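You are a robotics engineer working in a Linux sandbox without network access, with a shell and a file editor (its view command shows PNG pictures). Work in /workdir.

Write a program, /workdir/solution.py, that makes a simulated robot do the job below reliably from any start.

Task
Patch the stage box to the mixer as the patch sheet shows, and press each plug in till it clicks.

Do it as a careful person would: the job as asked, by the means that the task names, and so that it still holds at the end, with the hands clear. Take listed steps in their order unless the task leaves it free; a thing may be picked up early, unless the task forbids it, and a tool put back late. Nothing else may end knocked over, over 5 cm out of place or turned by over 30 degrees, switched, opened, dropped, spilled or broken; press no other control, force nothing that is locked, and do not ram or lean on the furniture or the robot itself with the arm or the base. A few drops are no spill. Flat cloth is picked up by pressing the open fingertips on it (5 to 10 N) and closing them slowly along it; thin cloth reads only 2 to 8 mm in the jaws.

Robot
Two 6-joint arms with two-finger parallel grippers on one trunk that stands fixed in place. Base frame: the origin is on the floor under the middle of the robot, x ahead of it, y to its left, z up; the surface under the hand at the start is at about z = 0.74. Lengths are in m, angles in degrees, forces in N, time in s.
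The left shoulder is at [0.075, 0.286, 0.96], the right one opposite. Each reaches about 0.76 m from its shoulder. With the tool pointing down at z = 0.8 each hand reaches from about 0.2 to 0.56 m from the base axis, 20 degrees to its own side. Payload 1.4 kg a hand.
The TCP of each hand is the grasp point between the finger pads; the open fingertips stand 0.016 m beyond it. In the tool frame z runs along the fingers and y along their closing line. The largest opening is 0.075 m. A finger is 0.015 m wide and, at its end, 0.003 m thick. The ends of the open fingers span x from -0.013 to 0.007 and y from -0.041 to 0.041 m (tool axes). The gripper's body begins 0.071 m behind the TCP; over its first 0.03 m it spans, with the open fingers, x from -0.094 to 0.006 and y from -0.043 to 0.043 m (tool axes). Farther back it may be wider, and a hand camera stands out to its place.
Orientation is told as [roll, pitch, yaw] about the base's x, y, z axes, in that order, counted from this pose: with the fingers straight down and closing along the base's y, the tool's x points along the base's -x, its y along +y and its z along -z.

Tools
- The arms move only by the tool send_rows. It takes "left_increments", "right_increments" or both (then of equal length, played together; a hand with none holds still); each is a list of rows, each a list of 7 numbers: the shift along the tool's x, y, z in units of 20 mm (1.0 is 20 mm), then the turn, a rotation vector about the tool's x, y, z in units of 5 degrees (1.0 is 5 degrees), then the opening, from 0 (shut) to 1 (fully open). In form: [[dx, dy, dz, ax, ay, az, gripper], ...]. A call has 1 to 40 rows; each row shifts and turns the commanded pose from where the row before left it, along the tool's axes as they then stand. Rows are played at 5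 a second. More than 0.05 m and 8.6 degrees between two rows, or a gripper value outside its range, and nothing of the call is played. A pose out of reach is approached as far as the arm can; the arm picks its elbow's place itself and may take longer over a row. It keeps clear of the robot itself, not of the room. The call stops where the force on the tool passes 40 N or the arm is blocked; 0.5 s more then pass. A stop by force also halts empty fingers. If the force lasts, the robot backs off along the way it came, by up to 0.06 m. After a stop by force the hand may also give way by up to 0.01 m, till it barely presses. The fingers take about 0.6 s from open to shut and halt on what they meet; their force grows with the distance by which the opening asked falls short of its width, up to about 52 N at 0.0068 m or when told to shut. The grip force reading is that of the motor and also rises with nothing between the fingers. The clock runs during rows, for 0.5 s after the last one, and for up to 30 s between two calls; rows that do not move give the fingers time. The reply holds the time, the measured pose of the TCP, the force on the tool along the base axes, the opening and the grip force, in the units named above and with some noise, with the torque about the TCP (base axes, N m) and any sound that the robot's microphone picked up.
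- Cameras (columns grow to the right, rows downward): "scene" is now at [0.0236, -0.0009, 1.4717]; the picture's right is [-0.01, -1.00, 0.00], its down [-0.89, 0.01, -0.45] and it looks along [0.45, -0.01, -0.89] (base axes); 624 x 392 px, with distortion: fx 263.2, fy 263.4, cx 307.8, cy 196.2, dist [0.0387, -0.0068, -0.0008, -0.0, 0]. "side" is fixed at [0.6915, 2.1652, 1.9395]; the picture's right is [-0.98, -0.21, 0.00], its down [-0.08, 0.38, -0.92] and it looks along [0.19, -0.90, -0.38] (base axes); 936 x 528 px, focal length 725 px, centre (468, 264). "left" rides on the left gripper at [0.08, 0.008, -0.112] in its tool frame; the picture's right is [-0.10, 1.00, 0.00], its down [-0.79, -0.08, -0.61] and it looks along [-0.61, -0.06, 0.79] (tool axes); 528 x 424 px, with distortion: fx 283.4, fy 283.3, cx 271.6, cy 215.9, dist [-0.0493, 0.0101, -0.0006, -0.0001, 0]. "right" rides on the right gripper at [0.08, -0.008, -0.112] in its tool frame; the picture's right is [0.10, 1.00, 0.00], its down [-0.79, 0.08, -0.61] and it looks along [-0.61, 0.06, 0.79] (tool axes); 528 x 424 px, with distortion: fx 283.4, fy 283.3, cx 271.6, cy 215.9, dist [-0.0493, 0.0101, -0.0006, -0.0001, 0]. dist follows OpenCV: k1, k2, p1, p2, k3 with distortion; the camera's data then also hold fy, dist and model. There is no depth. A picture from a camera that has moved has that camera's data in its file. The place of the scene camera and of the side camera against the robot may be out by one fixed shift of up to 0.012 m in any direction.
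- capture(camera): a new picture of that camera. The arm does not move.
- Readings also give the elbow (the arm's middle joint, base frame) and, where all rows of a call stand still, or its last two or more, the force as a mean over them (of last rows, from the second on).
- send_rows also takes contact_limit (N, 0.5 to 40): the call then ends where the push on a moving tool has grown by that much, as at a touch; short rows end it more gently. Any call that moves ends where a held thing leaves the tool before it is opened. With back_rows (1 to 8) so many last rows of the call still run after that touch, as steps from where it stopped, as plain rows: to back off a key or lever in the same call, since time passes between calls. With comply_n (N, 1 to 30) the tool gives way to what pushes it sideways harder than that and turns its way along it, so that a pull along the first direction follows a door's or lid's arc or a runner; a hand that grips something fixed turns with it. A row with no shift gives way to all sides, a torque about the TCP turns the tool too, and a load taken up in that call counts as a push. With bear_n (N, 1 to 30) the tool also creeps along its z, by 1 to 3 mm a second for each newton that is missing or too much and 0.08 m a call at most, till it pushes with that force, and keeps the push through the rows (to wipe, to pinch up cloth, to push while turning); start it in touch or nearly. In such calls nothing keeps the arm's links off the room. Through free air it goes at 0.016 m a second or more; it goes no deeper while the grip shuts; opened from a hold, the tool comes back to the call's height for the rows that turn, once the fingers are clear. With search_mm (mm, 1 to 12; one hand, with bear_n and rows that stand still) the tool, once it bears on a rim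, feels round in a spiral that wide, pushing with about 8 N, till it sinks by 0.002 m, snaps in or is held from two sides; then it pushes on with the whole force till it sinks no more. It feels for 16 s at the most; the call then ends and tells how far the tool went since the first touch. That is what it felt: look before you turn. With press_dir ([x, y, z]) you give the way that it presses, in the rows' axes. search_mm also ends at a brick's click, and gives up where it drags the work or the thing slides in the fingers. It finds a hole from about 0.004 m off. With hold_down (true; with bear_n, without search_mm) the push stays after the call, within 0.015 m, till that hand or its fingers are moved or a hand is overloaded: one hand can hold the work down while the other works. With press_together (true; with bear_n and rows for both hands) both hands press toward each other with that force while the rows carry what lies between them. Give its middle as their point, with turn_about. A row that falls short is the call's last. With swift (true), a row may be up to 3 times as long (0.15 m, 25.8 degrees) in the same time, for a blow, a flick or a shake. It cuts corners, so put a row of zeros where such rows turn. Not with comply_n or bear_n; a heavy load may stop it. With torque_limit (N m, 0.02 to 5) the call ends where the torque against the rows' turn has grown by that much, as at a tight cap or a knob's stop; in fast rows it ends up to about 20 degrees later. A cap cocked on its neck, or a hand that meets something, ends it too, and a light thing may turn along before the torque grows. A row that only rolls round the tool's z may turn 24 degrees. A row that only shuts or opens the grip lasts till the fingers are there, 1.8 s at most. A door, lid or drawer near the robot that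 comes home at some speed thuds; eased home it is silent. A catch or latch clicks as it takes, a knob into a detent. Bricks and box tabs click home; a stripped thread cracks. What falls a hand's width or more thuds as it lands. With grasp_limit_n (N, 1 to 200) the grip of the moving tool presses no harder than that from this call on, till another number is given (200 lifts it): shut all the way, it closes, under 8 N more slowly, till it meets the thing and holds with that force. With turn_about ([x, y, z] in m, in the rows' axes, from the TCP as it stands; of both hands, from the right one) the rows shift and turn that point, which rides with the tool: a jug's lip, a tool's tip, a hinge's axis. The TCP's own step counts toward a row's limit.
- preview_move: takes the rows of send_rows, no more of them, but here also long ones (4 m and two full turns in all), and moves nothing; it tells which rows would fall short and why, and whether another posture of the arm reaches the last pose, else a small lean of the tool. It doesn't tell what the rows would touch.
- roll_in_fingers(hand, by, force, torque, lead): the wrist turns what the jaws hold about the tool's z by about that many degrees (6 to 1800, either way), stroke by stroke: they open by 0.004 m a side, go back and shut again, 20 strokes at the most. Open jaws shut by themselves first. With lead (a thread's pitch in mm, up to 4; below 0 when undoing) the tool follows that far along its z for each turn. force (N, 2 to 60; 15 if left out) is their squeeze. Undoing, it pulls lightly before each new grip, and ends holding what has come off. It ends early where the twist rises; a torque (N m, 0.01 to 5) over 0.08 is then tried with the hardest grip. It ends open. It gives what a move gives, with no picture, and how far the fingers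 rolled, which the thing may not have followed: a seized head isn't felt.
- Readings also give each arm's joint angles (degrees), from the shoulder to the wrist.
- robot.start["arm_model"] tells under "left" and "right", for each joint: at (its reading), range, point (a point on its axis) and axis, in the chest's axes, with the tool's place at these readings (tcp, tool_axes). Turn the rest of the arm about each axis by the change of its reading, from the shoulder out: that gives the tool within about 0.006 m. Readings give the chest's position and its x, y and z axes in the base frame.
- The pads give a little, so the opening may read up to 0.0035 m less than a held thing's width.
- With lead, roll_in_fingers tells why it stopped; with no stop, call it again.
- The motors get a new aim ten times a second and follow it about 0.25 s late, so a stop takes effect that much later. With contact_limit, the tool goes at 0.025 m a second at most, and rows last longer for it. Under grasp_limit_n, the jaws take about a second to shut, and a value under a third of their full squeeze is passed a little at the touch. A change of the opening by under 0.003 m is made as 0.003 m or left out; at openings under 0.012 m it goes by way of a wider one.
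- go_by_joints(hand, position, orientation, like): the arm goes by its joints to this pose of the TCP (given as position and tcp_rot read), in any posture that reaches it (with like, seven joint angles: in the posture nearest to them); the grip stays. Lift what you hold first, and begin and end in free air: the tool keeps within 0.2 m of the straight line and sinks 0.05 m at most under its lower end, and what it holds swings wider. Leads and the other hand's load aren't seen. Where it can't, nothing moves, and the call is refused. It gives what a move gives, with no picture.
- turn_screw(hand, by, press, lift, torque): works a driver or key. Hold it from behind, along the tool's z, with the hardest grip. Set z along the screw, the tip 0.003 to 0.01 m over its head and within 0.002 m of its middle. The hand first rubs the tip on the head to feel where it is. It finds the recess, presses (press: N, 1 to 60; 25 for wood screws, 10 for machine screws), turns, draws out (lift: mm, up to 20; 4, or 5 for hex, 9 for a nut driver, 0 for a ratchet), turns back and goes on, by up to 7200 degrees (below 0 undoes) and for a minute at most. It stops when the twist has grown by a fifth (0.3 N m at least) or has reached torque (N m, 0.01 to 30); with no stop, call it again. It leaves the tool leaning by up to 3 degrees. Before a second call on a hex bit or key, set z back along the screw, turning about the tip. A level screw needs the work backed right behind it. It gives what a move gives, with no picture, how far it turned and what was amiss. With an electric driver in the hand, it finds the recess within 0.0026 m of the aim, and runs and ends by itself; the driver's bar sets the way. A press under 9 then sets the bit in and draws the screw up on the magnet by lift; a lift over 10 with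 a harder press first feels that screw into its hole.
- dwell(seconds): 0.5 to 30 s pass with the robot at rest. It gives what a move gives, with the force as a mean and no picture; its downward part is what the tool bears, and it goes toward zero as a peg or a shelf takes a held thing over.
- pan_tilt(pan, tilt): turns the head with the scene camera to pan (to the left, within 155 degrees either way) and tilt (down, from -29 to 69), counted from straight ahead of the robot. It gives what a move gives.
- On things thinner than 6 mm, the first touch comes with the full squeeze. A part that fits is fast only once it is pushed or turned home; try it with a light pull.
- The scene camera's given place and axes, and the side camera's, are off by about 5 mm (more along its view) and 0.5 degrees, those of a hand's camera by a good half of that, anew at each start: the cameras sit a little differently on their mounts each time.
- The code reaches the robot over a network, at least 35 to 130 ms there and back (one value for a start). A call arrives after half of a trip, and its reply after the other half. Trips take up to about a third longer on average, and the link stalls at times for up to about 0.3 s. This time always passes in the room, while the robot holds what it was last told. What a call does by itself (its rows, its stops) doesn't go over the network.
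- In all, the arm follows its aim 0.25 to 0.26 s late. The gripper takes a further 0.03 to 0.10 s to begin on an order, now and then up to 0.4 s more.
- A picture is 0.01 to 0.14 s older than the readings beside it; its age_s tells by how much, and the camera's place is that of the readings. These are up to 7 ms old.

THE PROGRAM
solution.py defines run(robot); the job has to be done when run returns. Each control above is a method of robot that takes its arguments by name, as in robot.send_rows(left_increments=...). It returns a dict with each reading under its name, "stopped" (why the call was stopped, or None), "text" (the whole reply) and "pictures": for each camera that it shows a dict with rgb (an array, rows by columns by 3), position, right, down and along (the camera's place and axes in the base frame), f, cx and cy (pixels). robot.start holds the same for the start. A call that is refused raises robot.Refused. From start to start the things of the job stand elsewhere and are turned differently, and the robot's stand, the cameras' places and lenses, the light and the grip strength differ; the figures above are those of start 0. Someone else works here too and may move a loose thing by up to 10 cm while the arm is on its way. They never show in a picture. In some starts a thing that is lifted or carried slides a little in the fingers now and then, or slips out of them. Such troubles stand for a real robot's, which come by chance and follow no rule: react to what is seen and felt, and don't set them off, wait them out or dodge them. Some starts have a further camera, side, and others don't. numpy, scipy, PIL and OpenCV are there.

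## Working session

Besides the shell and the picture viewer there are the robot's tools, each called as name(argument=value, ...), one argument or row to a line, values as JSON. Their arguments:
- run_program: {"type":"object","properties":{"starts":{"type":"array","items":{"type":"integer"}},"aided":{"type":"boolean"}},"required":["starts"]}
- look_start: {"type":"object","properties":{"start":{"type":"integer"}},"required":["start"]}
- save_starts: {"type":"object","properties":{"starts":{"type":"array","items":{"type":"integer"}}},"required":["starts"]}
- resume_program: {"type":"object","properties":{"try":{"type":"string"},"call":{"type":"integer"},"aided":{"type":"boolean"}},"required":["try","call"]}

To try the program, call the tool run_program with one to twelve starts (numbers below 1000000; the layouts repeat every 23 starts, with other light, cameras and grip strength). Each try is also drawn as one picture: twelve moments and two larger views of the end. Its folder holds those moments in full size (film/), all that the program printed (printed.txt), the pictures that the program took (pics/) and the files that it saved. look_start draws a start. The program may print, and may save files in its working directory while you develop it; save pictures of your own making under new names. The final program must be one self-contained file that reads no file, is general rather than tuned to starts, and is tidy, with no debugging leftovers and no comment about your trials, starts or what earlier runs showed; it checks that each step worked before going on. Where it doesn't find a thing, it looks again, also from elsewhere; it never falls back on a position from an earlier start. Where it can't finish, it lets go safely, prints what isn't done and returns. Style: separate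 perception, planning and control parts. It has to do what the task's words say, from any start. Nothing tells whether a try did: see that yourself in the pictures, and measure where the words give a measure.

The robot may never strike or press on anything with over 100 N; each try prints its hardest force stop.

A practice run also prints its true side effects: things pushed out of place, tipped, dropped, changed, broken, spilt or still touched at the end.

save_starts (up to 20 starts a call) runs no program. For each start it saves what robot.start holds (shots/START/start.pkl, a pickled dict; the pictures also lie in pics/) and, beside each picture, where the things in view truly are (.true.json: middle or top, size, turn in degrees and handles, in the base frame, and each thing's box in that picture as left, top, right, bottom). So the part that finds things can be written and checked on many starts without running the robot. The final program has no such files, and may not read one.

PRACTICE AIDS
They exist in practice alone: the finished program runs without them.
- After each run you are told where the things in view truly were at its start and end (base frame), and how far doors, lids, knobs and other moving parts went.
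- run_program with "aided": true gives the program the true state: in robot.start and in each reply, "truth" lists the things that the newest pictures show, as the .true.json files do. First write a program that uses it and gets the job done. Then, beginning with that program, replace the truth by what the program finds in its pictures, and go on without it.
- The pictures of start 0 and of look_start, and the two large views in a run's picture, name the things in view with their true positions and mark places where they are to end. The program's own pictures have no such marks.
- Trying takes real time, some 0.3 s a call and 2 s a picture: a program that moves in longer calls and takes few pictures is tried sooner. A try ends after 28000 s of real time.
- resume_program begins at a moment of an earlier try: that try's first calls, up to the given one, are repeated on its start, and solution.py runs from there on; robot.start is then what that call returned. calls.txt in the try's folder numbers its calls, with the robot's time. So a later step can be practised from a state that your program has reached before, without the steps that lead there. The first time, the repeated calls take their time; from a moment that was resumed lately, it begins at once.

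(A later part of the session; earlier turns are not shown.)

run_program(
  starts=[0,3,8,11,14,19],
  aided=true,
)

```text
start 0: the program ran to its end; ended at 87 s after 42 calls; force stops 0; side effects: none; picture: runs/018_start0/film.png
truly, at the start (base frame, m): red lead middle [0.552, -0.407, 0.744]; red female plug middle [0.408, -0.423, 0.75], turned 101.0 degrees; red male plug middle [0.421, -0.471, 0.75], turned -52.0 degrees; blue lead middle [0.509, 0.07, 0.744]; blue female plug middle [0.367, 0.098, 0.75], turned -86.0 degrees; blue male plug middle [0.365, 0.048, 0.75], turned 72.0 degrees; yellow lead middle [0.391, 0.282, 0.745]; yellow female plug middle [0.259, 0.342, 0.75], turned -106.0 degrees; yellow male plug middle [0.246, 0.293, 0.75], turned -107.0 degrees; green lead middle [0.391, -0.358, 0.744]; green female plug middle [0.254, -0.309, 0.75], turned -94.0 degrees; green male plug middle [0.244, -0.358, 0.75], turned -83.0 degrees; orange lead middle [0.431, 0.263, 0.748]; orange female plug middle [0.288, 0.232, 0.75], turned 8.0 degrees; orange male plug middle [0.311, 0.185, 0.75], turned -71.0 degrees; six channel mixer middle [0.329, -0.131, 0.77], turned -87.0 degrees
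truly, at the end (base frame, m): red lead middle [0.552, -0.407, 0.744]; red female plug middle [0.408, -0.423, 0.75], turned 101.0 degrees; red male plug middle [0.421, -0.471, 0.75], turned -52.0 degrees; blue lead middle [0.509, 0.07, 0.744]; blue female plug middle [0.367, 0.098, 0.75], turned -86.0 degrees; blue male plug middle [0.365, 0.048, 0.75], turned 72.0 degrees; yellow lead middle [0.391, 0.282, 0.745]; yellow female plug middle [0.259, 0.342, 0.75], turned -106.0 degrees; yellow male plug middle [0.246, 0.293, 0.75], turned -107.0 degrees; green lead middle [0.391, -0.358, 0.744]; green female plug middle [0.254, -0.309, 0.75], turned -94.0 degrees; green male plug middle [0.244, -0.358, 0.75], turned -83.0 degrees; orange lead middle [0.431, 0.263, 0.748]; orange female plug middle [0.288, 0.232, 0.75], turned 8.0 degrees; orange male plug middle [0.311, 0.185, 0.75], turned -71.0 degrees; six channel mixer middle [0.329, -0.131, 0.77], turned -87.0 degrees
 [ 492.7 -136.7  792.9] 
 add_sight pic3 left mixer s1.00 [ 381.6 -138.8  797.6] 
 add_sight pic4 left mixer s1.00 [ 379.4 -142.6  792. ] 
 add_sight pic4 left stage box s1.00 [ 498.5 -142.4  791.3] 
 add_sight pic5 left mixer s0.92 [ 373.6 -145.5  790.8] 
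 add_sight pic5 left stage box s1.00 [ 493.4 -145.1  790. ] 
 add_sight pic6 right mixer s1.00 [ 391.2 -118.2  800.1] 
 add_sight pic6 right stage box s0.97 [ 509.9 -115.3  803.9] 
 add_sight pic7 right mixer s0.99 [ 382.2 -143.5  789.4] 
 add_sight pic7 right stage box s0.97 [ 502.  -142.   789.4] 
 add_sight pic8 right stage box s0.99 [ 503.7 -135.   794.4] 
 add_sight pic9 right mixer s0.98 [ 384.7 -133.   793.1] 
 add_sight pic9 right stage box s1.00 [ 503.5 -130.7  792.9] 
 add_sight pic10 right mixer s0.95 [ 384.8 -132.3  794.7] 
 add_sight pic10 right stage box s0.98 [ 504.  -129.9  795. ] 
stage [ 0.5 -0.1  0.8] mixer [ 0.4 -0.1  0.8]
sheet pic 11
sheet pic 12
sheet pic 13
> survey () call29 t62 cpu11
  found yellow female fr0.22 s0.99 n76 sc4.0 st1 [226.6 347.1 748.5] [ 1.  -0.3  0. ]
  found yellow male fr0.62 s0.99 n75 sc3.7 st1 [214.  298.1 750.3] [ 1.  -0.3 -0. ]
  found orange male fr0.65 s0.97 n78 sc3.8 st1 [277.5 176.6 750.6] [ 1.   0.3 -0. ]
  found orange female fr0.24 s0.98 n90 sc3.8 st1 [253.8 222.1 752.3] [ 0.9  0.4 -0. ]
 scan pic14 yf[248 341 749]e11 ym[235 292 750]e11 of[274 230 752]e14 om[299 183 750]e13
  found red male fr0.70 s0.97 n77 sc3.4 st1 [ 381.8 -481.7  751.9] [ 1.   0.3 -0. ]
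  found red female fr0.27 s1.00 n90 sc3.4 st1 [ 367.9 -433.3  751.5] [ 1.   0.3 -0. ]
 scan pic15 rm[ 403 -476  751]e19 rf[ 389 -427  751]e19
  found blue male fr0.57 s0.98 n77 sc3.8 st1 [332.6  42.9 747.7] [ 1. -0.  0.]
  found blue female fr0.25 s0.97 n87 sc3.8 st1 [333.6  93.7 749.7] [ 1. -0. -0.]
 scan pic16 bm[355  42 748]e12 bf[356  93 750]e12
 scan pic17 
  found green female fr0.18 s0.98 n90 sc3.8 st1 [ 213.8 -308.   750.4] [ 1.  -0.2 -0. ]
  found green male fr0.61 s0.97 n78 sc3.7 st1 [ 205.  -357.6  751.3] [ 1.  -0.2 -0. ]
 scan pic18 gf[ 235 -312  750]e19 gm[ 227 -361  751]e18
missing [] cpu 17.599268569
[('blue female plug', np.float64(1.9)), ('green female plug', np.float64(3.3)), ('red female plug', np.float64(4.7)), ('orange female plug', np.float64(4.8)), ('yellow female plug', np.float64(4.8)), ('blue male plug', np.float64(1.3)), ('green male plug', np.float64(2.9)), ('red male plug', np.float64(3.2)), ('orange male plug', np.float64(4.5)), ('yellow male plug', np.float64(6.0))]

start 3: the program ran to its end; ended at 73 s after 35 calls; force stops 0; side effects: none; picture: runs/018_start3/film.png
truly, at the start (base frame, m): red lead middle [0.448, -0.426, 0.744]; red female plug middle [0.312, -0.378, 0.75], turned 75.0 degrees; red male plug middle [0.302, -0.427, 0.75], turned -77.0 degrees; blue lead middle [0.57, 0.145, 0.744]; blue female plug middle [0.427, 0.173, 0.75], turned -86.0 degrees; blue male plug middle [0.425, 0.123, 0.75], turned 72.0 degrees; yellow lead middle [0.525, 0.449, 0.745]; yellow female plug middle [0.393, 0.387, 0.75], turned -54.0 degrees; yellow male plug middle [0.422, 0.345, 0.75], turned 25.0 degrees; green lead middle [0.578, -0.361, 0.744]; green female plug middle [0.467, -0.269, 0.75], turned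 -114.0 degrees; green male plug middle [0.441, -0.311, 0.75], turned -103.0 degrees; orange lead middle [0.438, 0.342, 0.744]; orange female plug middle [0.309, 0.276, 0.75], turned 127.0 degrees; orange male plug middle [0.337, 0.235, 0.75], turned 133.0 degrees; six channel mixer middle [0.394, -0.057, 0.77], turned -90.0 degrees
truly, at the end (base frame, m): red lead middle [0.448, -0.426, 0.744]; red female plug middle [0.312, -0.378, 0.75], turned 75.0 degrees; red male plug middle [0.302, -0.427, 0.75], turned -77.0 degrees; blue lead middle [0.57, 0.145, 0.744]; blue female plug middle [0.427, 0.173, 0.75], turned -86.0 degrees; blue male plug middle [0.425, 0.123, 0.75], turned 72.0 degrees; yellow lead middle [0.525, 0.449, 0.745]; yellow female plug middle [0.393, 0.387, 0.75], turned -54.0 degrees; yellow male plug middle [0.422, 0.345, 0.75], turned 25.0 degrees; green lead middle [0.578, -0.361, 0.744]; green female plug middle [0.467, -0.269, 0.75], turned -114.0 degrees; green male plug middle [0.441, -0.311, 0.75], turned -103.0 degrees; orange lead middle [0.438, 0.342, 0.744]; orange female plug middle [0.309, 0.276, 0.75], turned 127.0 degrees; orange male plug middle [0.337, 0.235, 0.75], turned 133.0 degrees; six channel mixer middle [0.394, -0.057, 0.77], turned -90.0 degrees
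dd_sight pic2 left stage box s0.99 [557.7 -42.1 793. ] 
 add_sight pic3 left mixer s0.98 [446.4 -55.7 792.4] 
 add_sight pic3 left stage box s0.99 [555.6 -38.8 793. ] 
 add_sight pic4 left mixer s0.99 [446.2 -57.9 790.3] 
 add_sight pic4 left stage box s1.00 [555.5 -40.8 789.7] 
 add_sight pic5 left mixer s0.92 [446.4 -57.4 791.5] 
 add_sight pic5 left stage box s1.00 [556.4 -40.7 791.3] 
 add_sight pic6 right mixer s1.00 [458.2 -51.8 791.8] 
 add_sight pic6 right stage box s1.00 [567.1 -32.3 789.9] 
 add_sight pic7 right mixer s0.99 [456.6 -47.  793.4] 
 add_sight pic7 right stage box s0.98 [566.3 -27.  792.7] 
 add_sight pic8 right stage box s1.00 [562.9 -26.4 794.7] 
 add_sight pic9 right mixer s1.00 [454.3 -50.1 793.2] 
 add_sight pic9 right stage box s1.00 [563.1 -30.5 792.8] 
 add_sight pic10 right mixer s0.91 [453.5 -49.5 795.3] 
 add_sight pic10 right stage box s0.98 [562.8 -30.1 795.4] 
stage [ 0.6 -0.   0.8] mixer [ 0.5 -0.1  0.8]
sheet pic 11
sheet pic 12
sheet pic 13
> survey () call30 t63 cpu11
  found yellow male fr0.72 s0.99 n78 sc3.6 st1 [386.9 340.6 750.4] [ 0.8  0.6 -0. ]
  found yellow female fr0.23 s0.99 n89 sc3.9 st1 [356.5 381.  750.7] [ 0.8  0.6 -0. ]
  found blue female fr0.27 s1.00 n90 sc3.9 st1 [390.4 180.4 750.1] [ 1. -0. -0.]
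  found blue male fr0.67 s0.96 n76 sc3.9 st1 [389.2 132.5 753.3] [ 1. -0. -0.]
  found orange male fr0.57 s0.97 n79 sc3.8 st1 [305.7 227.6 750.1] [0.8 0.6 0. ]
  found orange female fr0.23 s0.98 n73 sc3.9 st1 [275.5 267.7 748.8] [0.8 0.6 0. ]
 scan pic14 yf[374 394 751]e20 ym[405 353 750]e19 bm[411 132 752]e17 bf[412 180 750]e16 of[293 281 750]e17 om[323 241 751]e15
  found red male fr0.71 s0.98 n74 sc3.8 st1 [ 279.2 -424.2  750. ] [ 1.  -0.1  0. ]
  found red female fr0.27 s0.99 n82 sc3.8 st1 [ 285.7 -373.4  753.1] [ 1.  -0.1 -0. ]
  found green female fr0.26 s0.99 n89 sc3.4 st1 [ 440.4 -252.8  750.5] [ 0.9 -0.5 -0. ]
  found green male fr0.64 s0.91 n72 sc3.4 st1 [ 416.2 -296.7  752.5] [ 0.9 -0.5 -0. ]
 scan pic15 rm[ 301 -427  750]e1 rf[ 307 -377  752]e5 gf[ 460 -263  750]e9 gm[ 436 -307  752]e7
missing [] cpu 14.277539528
[('blue female plug', np.float64(1.8)), ('green female plug', np.float64(2.5)), ('yellow female plug', np.float64(4.0)), ('orange female plug', np.float64(4.5)), ('red female plug', np.float64(5.7)), ('blue male plug', np.float64(1.4)), ('green male plug', np.float64(2.8)), ('red male plug', np.float64(3.8)), ('orange male plug', np.float64(4.3)), ('yellow male plug', np.float64(5.6))]

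start 8: the program ran to its end; ended at 82 s after 41 calls; force stops 0; side effects: none; picture: runs/018_start8/film.png
truly, at the start (base frame, m): red lead middle [0.459, -0.421, 0.745]; red female plug middle [0.32, -0.449, 0.75], turned 93.0 degrees; red male plug middle [0.332, -0.497, 0.75], turned 120.0 degrees; blue lead middle [0.375, 0.161, 0.744]; blue female plug middle [0.233, 0.131, 0.75], turned -65.0 degrees; blue male plug middle [0.25, 0.084, 0.75], turned 97.0 degrees; yellow lead middle [0.469, 0.324, 0.746]; yellow female plug middle [0.333, 0.371, 0.75], turned -100.0 degrees; yellow male plug middle [0.323, 0.325, 0.75], turned -84.0 degrees; green lead middle [0.43, -0.351, 0.745]; green female plug middle [0.285, -0.336, 0.75], turned -90.0 degrees; green male plug middle [0.289, -0.386, 0.75], turned 95.0 degrees; orange lead middle [0.45, 0.276, 0.744]; orange female plug middle [0.307, 0.243, 0.75], turned -68.0 degrees; orange male plug middle [0.327, 0.199, 0.75], turned -65.0 degrees; six channel mixer middle [0.279, -0.116, 0.77], turned -94.0 degrees
truly, at the end (base frame, m): red lead middle [0.459, -0.421, 0.745]; red female plug middle [0.32, -0.449, 0.75], turned 93.0 degrees; red male plug middle [0.332, -0.497, 0.75], turned 120.0 degrees; blue lead middle [0.375, 0.161, 0.744]; blue female plug middle [0.233, 0.131, 0.75], turned -65.0 degrees; blue male plug middle [0.25, 0.084, 0.75], turned 97.0 degrees; yellow lead middle [0.469, 0.324, 0.746]; yellow female plug middle [0.333, 0.371, 0.75], turned -100.0 degrees; yellow male plug middle [0.323, 0.325, 0.75], turned -84.0 degrees; green lead middle [0.43, -0.351, 0.745]; green female plug middle [0.285, -0.336, 0.75], turned -90.0 degrees; green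 male plug middle [0.289, -0.386, 0.75], turned 95.0 degrees; orange lead middle [0.45, 0.276, 0.744]; orange female plug middle [0.307, 0.243, 0.75], turned -68.0 degrees; orange male plug middle [0.327, 0.199, 0.75], turned -65.0 degrees; six channel mixer middle [0.279, -0.116, 0.77], turned -94.0 degrees
left stage box s0.99 [ 444.3 -137.9  788.4] 
 add_sight pic6 right mixer s1.00 [ 334.2 -130.2  786. ] 
 add_sight pic6 right stage box s1.00 [ 447.7 -133.4  776.1] 
 add_sight pic7 right mixer s0.99 [ 359.1 -114.7  791.8] 
 add_sight pic7 right stage box s1.00 [ 473.6 -112.7  792.1] 
 add_sight pic8 right stage box s1.00 [ 469.4 -117.6  792.3] 
 add_sight pic9 right mixer s0.99 [ 358.9 -114.5  792.5] 
 add_sight pic9 right stage box s0.99 [ 472.7 -112.2  792.4] 
 add_sight pic10 right mixer s0.93 [ 356.7 -116.1  791.8] 
 add_sight pic10 right stage box s0.99 [ 470.8 -114.2  791.5] 
stage [ 0.5 -0.1  0.8] mixer [ 0.4 -0.1  0.8]
sheet pic 11
sheet pic 12
sheet pic 13
> survey () call30 t61 cpu11
  found orange male fr0.57 s0.99 n79 sc3.8 st1 [309.  199.8 749. ] [ 0.9  0.3 -0. ]
  found orange female fr0.25 s1.00 n90 sc3.9 st1 [286.7 241.8 749. ] [ 0.9  0.4 -0. ]
  found yellow male fr0.45 s0.97 n79 sc4.0 st1 [300.  333.9 749.2] [ 1.  -0.1 -0. ]
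  found yellow female fr0.16 s0.96 n80 sc4.0 st1 [308.3 382.8 748.4] [ 1.  -0.1 -0. ]
  found blue female fr0.34 s0.80 n73 sc4.0 st1 [233.9  83.6 753.9] [ 0.9  0.4 -0.1]
  found blue female fr0.16 s0.95 n87 sc4.0 st1 [215.5 127.8 748.2] [ 0.9  0.4 -0. ]
 scan pic14 om[330 207 748]e9 of[307 250 749]e7 yf[330 380 748]e9 ym[322 333 749]e8 bf[236 136 748]e6
  found red female fr0.29 s0.95 n86 sc3.8 st1 [ 318.9 -452.9  750.3] [ 0.9  0.3 -0. ]
  found green female fr0.20 s1.00 n90 sc3.8 st1 [ 278.9 -335.4  749.9] [ 1.   0.1 -0. ]
  found green male fr0.61 s1.00 n79 sc3.8 st1 [ 286.2 -385.2  749.9] [ 1.   0.1 -0. ]
 scan pic15 rf[ 340 -445  750]e20 gf[ 301 -333  750]e16 gm[ 308 -382  750]e19
  found blue male fr0.44 s0.97 n79 sc3.9 st1 [230.3  86.3 748.6] [0.9 0.4 0. ]
  found blue female fr0.19 s0.93 n85 sc4.0 st1 [211.4 131.1 747.7] [0.9 0.4 0. ]
 scan pic16 bf[231 140 749]e9 bm[250  95 749]e11
  found red female fr0.27 s0.96 n86 sc3.3 st1 [ 318.3 -453.5  751. ] [ 0.9  0.3 -0. ]
  found red male fr0.74 s0.91 n53 sc3.1 st1 [ 334.2 -503.6  752.5] [0.9 0.4 0. ]
 scan pic17 rf[ 339 -446  751]e19 rm[ 354 -495  753]e23
missing [] cpu 19.311819487
[('blue female plug', np.float64(2.7)), ('green female plug', np.float64(2.7)), ('yellow female plug', np.float64(4.5)), ('orange female plug', np.float64(4.6)), ('red female plug', np.float64(5.1)), ('blue male plug', np.float64(2.0)), ('green male plug', np.float64(2.9)), ('red male plug', np.float64(3.6)), ('orange male plug', np.float64(4.4)), ('yellow male plug', np.float64(6.1))]

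start 11: the program ran to its end; ended at 80 s after 37 calls; force stops 0; side effects: none; picture: runs/018_start11/film.png
truly, at the start (base frame, m): red lead middle [0.495, -0.366, 0.745]; red female plug middle [0.352, -0.38, 0.75], turned 20.0 degrees; red male plug middle [0.362, -0.429, 0.75], turned -75.0 degrees; blue lead middle [0.458, 0.128, 0.744]; blue female plug middle [0.329, 0.186, 0.75], turned -171.0 degrees; blue male plug middle [0.311, 0.14, 0.75], turned 127.0 degrees; yellow lead middle [0.568, 0.398, 0.744]; yellow female plug middle [0.424, 0.386, 0.75], turned 102.0 degrees; yellow male plug middle [0.435, 0.337, 0.75], turned 14.0 degrees; green lead middle [0.427, -0.321, 0.744]; green female plug middle [0.312, -0.234, 0.75], turned -116.0 degrees; green male plug middle [0.286, -0.278, 0.75], turned -70.0 degrees; orange lead middle [0.427, 0.32, 0.744]; orange female plug middle [0.283, 0.307, 0.75], turned -79.0 degrees; orange male plug middle [0.295, 0.258, 0.75], turned -71.0 degrees; six channel mixer middle [0.379, -0.046, 0.77], turned -92.0 degrees
truly, at the end (base frame, m): red lead middle [0.495, -0.366, 0.745]; red female plug middle [0.352, -0.38, 0.75], turned 20.0 degrees; red male plug middle [0.362, -0.429, 0.75], turned -75.0 degrees; blue lead middle [0.458, 0.128, 0.744]; blue female plug middle [0.329, 0.186, 0.75], turned -171.0 degrees; blue male plug middle [0.311, 0.14, 0.75], turned 127.0 degrees; yellow lead middle [0.568, 0.398, 0.744]; yellow female plug middle [0.424, 0.386, 0.75], turned 102.0 degrees; yellow male plug middle [0.435, 0.337, 0.75], turned 14.0 degrees; green lead middle [0.427, -0.321, 0.744]; green female plug middle [0.312, -0.234, 0.75], turned -116.0 degrees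; green male plug middle [0.286, -0.278, 0.75], turned -70.0 degrees; orange lead middle [0.427, 0.32, 0.744]; orange female plug middle [0.283, 0.307, 0.75], turned -79.0 degrees; orange male plug middle [0.295, 0.258, 0.75], turned -71.0 degrees
 
 add_sight pic2 left stage box s0.99 [574.5 -54.3 792.7] 
 add_sight pic3 left stage box s1.00 [568.5 -56.3 793.1] 
 add_sight pic4 left mixer s0.98 [456.5 -39.9 792.5] 
 add_sight pic4 left stage box s1.00 [570.2 -51.5 791.9] 
 add_sight pic5 left mixer s0.91 [455.1 -41.1 794.9] 
 add_sight pic5 left stage box s1.00 [569.3 -52.9 794.4] 
 add_sight pic6 right mixer s1.00 [442.3 -57.5 789.1] 
 add_sight pic6 right stage box s1.00 [556.3 -62.4 785.8] 
 add_sight pic7 right mixer s1.00 [458.  -41.2 792.5] 
 add_sight pic7 right stage box s0.99 [572.7 -52.4 792.4] 
 add_sight pic9 right mixer s0.98 [453.8 -44.3 790.9] 
 add_sight pic9 right stage box s1.00 [567.2 -55.9 791.1] 
 add_sight pic10 right mixer s0.89 [453.6 -43.7 793.2] 
 add_sight pic10 right stage box s1.00 [567.7 -55.5 793.5] 
stage [ 0.6 -0.1  0.8] mixer [ 0.5 -0.   0.8]
sheet pic 11
sheet pic 12
sheet pic 13
> survey () call29 t63 cpu11
  found blue female fr0.29 s1.00 n92 sc3.9 st1 [312.9 199.8 748.6] [ 0.9 -0.3 -0. ]
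  found blue male fr0.63 s1.00 n81 sc4.0 st1 [295.9 153.  749.3] [ 0.9 -0.3 -0. ]
  found yellow female fr0.21 s0.98 n88 sc4.0 st1 [408.2 387.2 751.1] [1.  0.3 0. ]
  found yellow male fr0.58 s0.95 n75 sc3.9 st1 [421.  338.6 749.7] [1.  0.3 0. ]
  found orange male fr0.60 s0.94 n71 sc3.9 st1 [279.9 259.  747.8] [1.  0.3 0. ]
 scan pic14 bm[317 145 749]e8 bf[334 192 749]e8 yf[430 393 751]e9 ym[442 344 750]e10 om[301 265 748]e9
  found green male fr0.61 s0.97 n67 sc3.9 st1 [ 271.7 -266.7  746.6] [ 0.9 -0.5  0. ]
  found green female fr0.26 s0.99 n90 sc3.9 st1 [ 295.7 -223.4  751.1] [ 0.9 -0.4  0. ]
  found red male fr0.73 s0.98 n80 sc3.8 st1 [ 347.1 -434.3  751.2] [ 1.   0.3 -0. ]
  found red female fr0.31 s1.00 n92 sc3.9 st1 [ 334.6 -383.2  750.6] [1.  0.2 0. ]
 scan pic15 gm[ 291 -277  747]e6 gf[ 315 -233  752]e4 rm[ 368 -428  751]e6 rf[ 356 -379  751]e4
  found orange female fr0.29 s1.00 n92 sc3.9 st1 [264.5 307.4 749.4] [ 1.   0.3 -0. ]
  found orange male fr0.68 s1.00 n81 sc4.0 st1 [277.3 259.6 748.9] [ 1.   0.2 -0. ]
 scan pic16 om[299 265 748]e8 of[286 313 749]e7
missing [] cpu 16.759686216
[('blue female plug', np.float64(2.9)), ('green female plug', np.float64(3.2)), ('yellow female plug', np.float64(4.0)), ('orange female plug', np.float64(5.1)), ('red female plug', np.float64(5.2)), ('blue male plug', np.float64(1.8)), ('green male plug', np.float64(2.9)), ('red male plug', np.float64(3.7)), ('orange male plug', np.float64(4.6)), ('yellow male plug', np.float64(5.5))]

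start 14: the program ran to its end; ended at 76 s after 35 calls; force stops 0; side effects: none; picture: runs/018_start14/film.png
truly, at the start (base frame, m): red lead middle [0.459, -0.347, 0.745]; red female plug middle [0.316, -0.329, 0.75], turned 81.0 degrees; red male plug middle [0.316, -0.378, 0.75], turned 96.0 degrees; blue lead middle [0.489, 0.232, 0.744]; blue female plug middle [0.345, 0.244, 0.75], turned -80.0 degrees; blue male plug middle [0.348, 0.194, 0.75], turned 78.0 degrees; yellow lead middle [0.544, 0.443, 0.747]; yellow female plug middle [0.417, 0.488, 0.75], turned -29.0 degrees; yellow male plug middle [0.398, 0.445, 0.75], turned 83.0 degrees; green lead middle [0.546, -0.284, 0.745]; green female plug middle [0.408, -0.233, 0.75], turned -100.0 degrees; green male plug middle [0.402, -0.284, 0.75], turned -116.0 degrees; orange lead middle [0.519, 0.365, 0.745]; orange female plug middle [0.376, 0.359, 0.75], turned 101.0 degrees; orange male plug middle [0.384, 0.311, 0.75], turned 97.0 degrees; six channel mixer middle [0.378, 0.003, 0.77], turned -91.0 degrees
truly, at the end (base frame, m): red lead middle [0.459, -0.347, 0.745]; red female plug middle [0.316, -0.329, 0.75], turned 81.0 degrees; red male plug middle [0.316, -0.378, 0.75], turned 96.0 degrees; blue lead middle [0.489, 0.232, 0.744]; blue female plug middle [0.345, 0.244, 0.75], turned -80.0 degrees; blue male plug middle [0.348, 0.194, 0.75], turned 78.0 degrees; yellow lead middle [0.544, 0.443, 0.747]; yellow female plug middle [0.417, 0.488, 0.75], turned -29.0 degrees; yellow male plug middle [0.398, 0.445, 0.75], turned 83.0 degrees; green lead middle [0.546, -0.284, 0.745]; green female plug middle [0.408, -0.233, 0.75], turned -100.0 degrees; green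 male plug middle [0.402, -0.284, 0.75], turned -116.0 degrees; orange lead middle [0.519, 0.365, 0.745]; orange female plug middle [0.376, 0.359, 0.75], turned 101.0 degrees; orange male plug middle [0.384, 0.311, 0.75], turned 97.0 degrees; six channel mixer middle [0.378, 0.003, 0.77], turned -91.0 degrees
ht pic2 left mixer s0.99 [456.1  -2.9 790.4] 
 add_sight pic2 left stage box s1.00 [575.8  -5.3 792.5] 
 add_sight pic3 left stage box s1.00 [574.1  -5.4 789.4] 
 add_sight pic4 left mixer s0.99 [455.2  -2.2 789.3] 
 add_sight pic4 left stage box s1.00 [574.9   0.1 788.4] 
 add_sight pic5 left mixer s0.93 [452.7  -3.7 792.6] 
 add_sight pic5 left stage box s0.99 [573.2  -1.4 792.5] 
 add_sight pic6 right mixer s1.00 [449.3  12.6 796.1] 
 add_sight pic6 right stage box s0.99 [568.8  17.  800.9] 
 add_sight pic7 right mixer s1.00 [445.2 -12.1 791.6] 
 add_sight pic7 right stage box s0.99 [565.7 -12.3 791.7] 
 add_sight pic8 right mixer s0.99 [445.3 -12.  792.7] 
 add_sight pic9 right mixer s0.99 [446.8 -11.5 792.6] 
 add_sight pic9 right stage box s0.99 [566.4 -11.4 792.2] 
 add_sight pic10 right mixer s0.92 [445.8 -11.3 794.1] 
 add_sight pic10 right stage box s0.99 [566.1 -11.6 793.6] 
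stage [ 0.6 -0.   0.8] mixer [ 0.4 -0.   0.8]
sheet pic 11
sheet pic 12
sheet pic 13
> survey () call30 t65 cpu11
  found blue male fr0.65 s0.99 n80 sc3.8 st1 [328.8 182.7 751. ] [ 1.   0.1 -0. ]
  found blue female fr0.29 s1.00 n92 sc3.7 st1 [325.4 232.9 751.6] [ 1.   0.1 -0. ]
  found yellow male fr0.50 s0.96 n50 sc3.5 st0 [386.4 434.2 754. ] [ 1. -0. -0.]
  found yellow female fr0.22 s0.95 n61 sc3.5 st0 [408.4 487.4 756. ] [ 0.9 -0.5 -0.1]
  found orange female fr0.20 s1.00 n90 sc3.8 st1 [360.2 346.2 751.8] [ 1.   0.1 -0. ]
  found orange male fr0.56 s0.97 n77 sc3.6 st1 [368.6 298.1 750.5] [ 1.   0.1 -0. ]
 scan pic14 bm[351 184 751]e10 bf[347 234 751]e10 yf[428 477 754]e16 ym[408 434 754]e16 of[382 349 751]e12 om[390 301 750]e12
  found green female fr0.25 s0.99 n89 sc3.2 st1 [ 373.1 -241.8  751. ] [ 1.  -0.2 -0. ]
  found green male fr0.67 s0.94 n75 sc3.1 st1 [ 366.4 -291.4  752.9] [ 1.  -0.2 -0.1]
  found red female fr0.28 s0.99 n90 sc3.7 st1 [ 278.7 -338.4  751.5] [ 1.  -0.1 -0. ]
  found red male fr0.73 s0.96 n78 sc3.7 st1 [ 279.  -390.4  749.3] [ 1.  0. -0.]
 scan pic15 gf[ 395 -246  751]e19 gm[ 388 -297  752]e19 rm[ 301 -389  749]e19 rf[ 301 -340  751]e19
missing [] cpu 16.137641148
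[('blue female plug', np.float64(2.6)), ('green female plug', np.float64(2.8)), ('orange female plug', np.float64(4.6)), ('yellow female plug', np.float64(5.1)), ('red female plug', np.float64(5.6)), ('blue male plug', np.float64(1.8)), ('green male plug', np.float64(3.1)), ('red male plug', np.float64(3.8)), ('orange male plug', np.float64(4.3)), ('yellow male plug', np.float64(6.7))]

start 19: the program ran to its end; ended at 86 s after 42 calls; force stops 0; side effects: none; picture: runs/018_start19/film.png
truly, at the start (base frame, m): red lead middle [0.559, -0.476, 0.744]; red female plug middle [0.419, -0.442, 0.75], turned 81.0 degrees; red male plug middle [0.414, -0.492, 0.75], turned -71.0 degrees; blue lead middle [0.64, 0.086, 0.745]; blue female plug middle [0.497, 0.105, 0.75], turned -11.0 degrees; blue male plug middle [0.496, 0.055, 0.75], turned 89.0 degrees; yellow lead middle [0.484, 0.281, 0.744]; yellow female plug middle [0.342, 0.309, 0.75], turned 71.0 degrees; yellow male plug middle [0.34, 0.259, 0.75], turned -83.0 degrees; green lead middle [0.465, -0.396, 0.744]; green female plug middle [0.321, -0.383, 0.75], turned -80.0 degrees; green male plug middle [0.324, -0.433, 0.75], turned -69.0 degrees; orange lead middle [0.519, 0.115, 0.744]; orange female plug middle [0.374, 0.104, 0.75], turned 105.0 degrees; orange male plug middle [0.386, 0.055, 0.75], turned -73.0 degrees; six channel mixer middle [0.422, -0.156, 0.77], turned -93.0 degrees
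truly, at the end (base frame, m): red lead middle [0.559, -0.476, 0.744]; red female plug middle [0.419, -0.442, 0.75], turned 81.0 degrees; red male plug middle [0.414, -0.492, 0.75], turned -71.0 degrees; blue lead middle [0.64, 0.086, 0.745]; blue female plug middle [0.497, 0.105, 0.75], turned -11.0 degrees; blue male plug middle [0.496, 0.055, 0.75], turned 89.0 degrees; yellow lead middle [0.484, 0.281, 0.744]; yellow female plug middle [0.342, 0.309, 0.75], turned 71.0 degrees; yellow male plug middle [0.34, 0.259, 0.75], turned -83.0 degrees; green lead middle [0.465, -0.396, 0.744]; green female plug middle [0.321, -0.383, 0.75], turned -80.0 degrees; green male plug middle [0.324, -0.433, 0.75], turned -69.0 degrees; orange lead middle [0.519, 0.115, 0.744]; orange female plug middle [0.374, 0.104, 0.75], turned 105.0 degrees; orange male plug middle [0.386, 0.055, 0.75], turned -73.0 degrees; six channel mixer middle [0.422, -0.156, 0.77], turned -93.0 degrees
66.5  796.3] 
 add_sight pic4 left stage box s1.00 [ 588.6 -155.9  793.8] 
 add_sight pic5 left stage box s0.99 [ 585.9 -156.3  793.6] 
 add_sight pic6 right mixer s1.00 [ 496.3 -156.1  792.5] 
 add_sight pic6 right stage box s1.00 [ 601.4 -141.4  797.8] 
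 add_sight pic7 right mixer s0.99 [ 482.2 -170.6  792.3] 
 add_sight pic7 right stage box s0.98 [ 588.2 -157.3  792.7] 
 add_sight pic8 right stage box s1.00 [ 587.  -156.7  794. ] 
 add_sight pic9 right mixer s0.99 [ 480.  -171.6  791.9] 
 add_sight pic9 right stage box s1.00 [ 585.4 -158.2  791.7] 
 add_sight pic10 right mixer s0.91 [ 479.1 -170.8  794.3] 
 add_sight pic10 right stage box s0.98 [ 585.  -157.4  794.8] 
stage [ 0.6 -0.2  0.8] mixer [ 0.5 -0.2  0.8]
sheet pic 11
sheet pic 12
sheet pic 13
> survey () call29 t63 cpu11
  found orange female fr0.29 s1.00 n92 sc4.0 st1 [347.   90.9 750.1] [1.  0.2 0. ]
  found orange male fr0.67 s1.00 n81 sc4.0 st1 [358.2  42.1 750.3] [1.  0.2 0. ]
  found blue female fr0.26 s1.00 n40 sc3.2 st0 [467.3  94.2 754. ] [ 1.   0.  -0.1]
  found blue male fr0.67 s0.97 n56 sc3.3 st1 [465.3  46.9 754.9] [ 1.  -0.1 -0.1]
 scan pic14 om[380  47 751]e10 of[368  96 750]e10 bm[487  45 753]e14 bf[489  95 753]e13
  found green male fr0.72 s1.00 n75 sc3.8 st1 [ 281.5 -443.   750.4] [1.  0.1 0. ]
  found green None frnan s0.98 n55 sc3.9 st1 [ 278.5 -392.7  752. ] [ 1.   0.1 -0. ]
  found red female fr0.27 s1.00 n90 sc3.7 st1 [ 374.5 -452.1  751.1] [ 1.  -0.1 -0. ]
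  found red male fr0.66 s0.97 n77 sc3.7 st1 [ 369.7 -501.6  752.8] [ 1.  -0.1 -0. ]
 scan pic15 gm[ 303 -442  751]e22 rm[ 392 -504  752]e25 rf[ 396 -454  751]e26
 scan pic16 
  found yellow female fr0.26 s1.00 n88 sc3.8 st1 [318.6 302.  749.9] [ 1.  -0.1 -0. ]
  found yellow male fr0.63 s0.98 n78 sc3.8 st1 [316.2 251.6 748.8] [ 1. -0. -0.]
 scan pic17 ym[338 251 749]e9 yf[341 301 750]e8
  found green female fr0.27 s1.00 n90 sc3.8 st1 [ 276.6 -392.7  751. ] [ 1.   0.1 -0. ]
  found green male fr0.73 s0.98 n78 sc3.7 st1 [ 279.3 -442.7  750.6] [ 1.  0. -0.]
 scan pic18 gm[ 301 -442  750]e24 gf[ 299 -392  750]e24
missing [] cpu 15.249183615
[('blue female plug', np.float64(1.8)), ('green female plug', np.float64(3.6)), ('orange female plug', np.float64(3.8)), ('yellow female plug', np.float64(4.6)), ('red female plug', np.float64(5.1)), ('blue male plug', np.float64(1.7)), ('red male plug', np.float64(3.2)), ('orange male plug', np.float64(3.5)), ('green male plug', np.float64(3.5)), ('yellow male plug', np.float64(6.0))]
```

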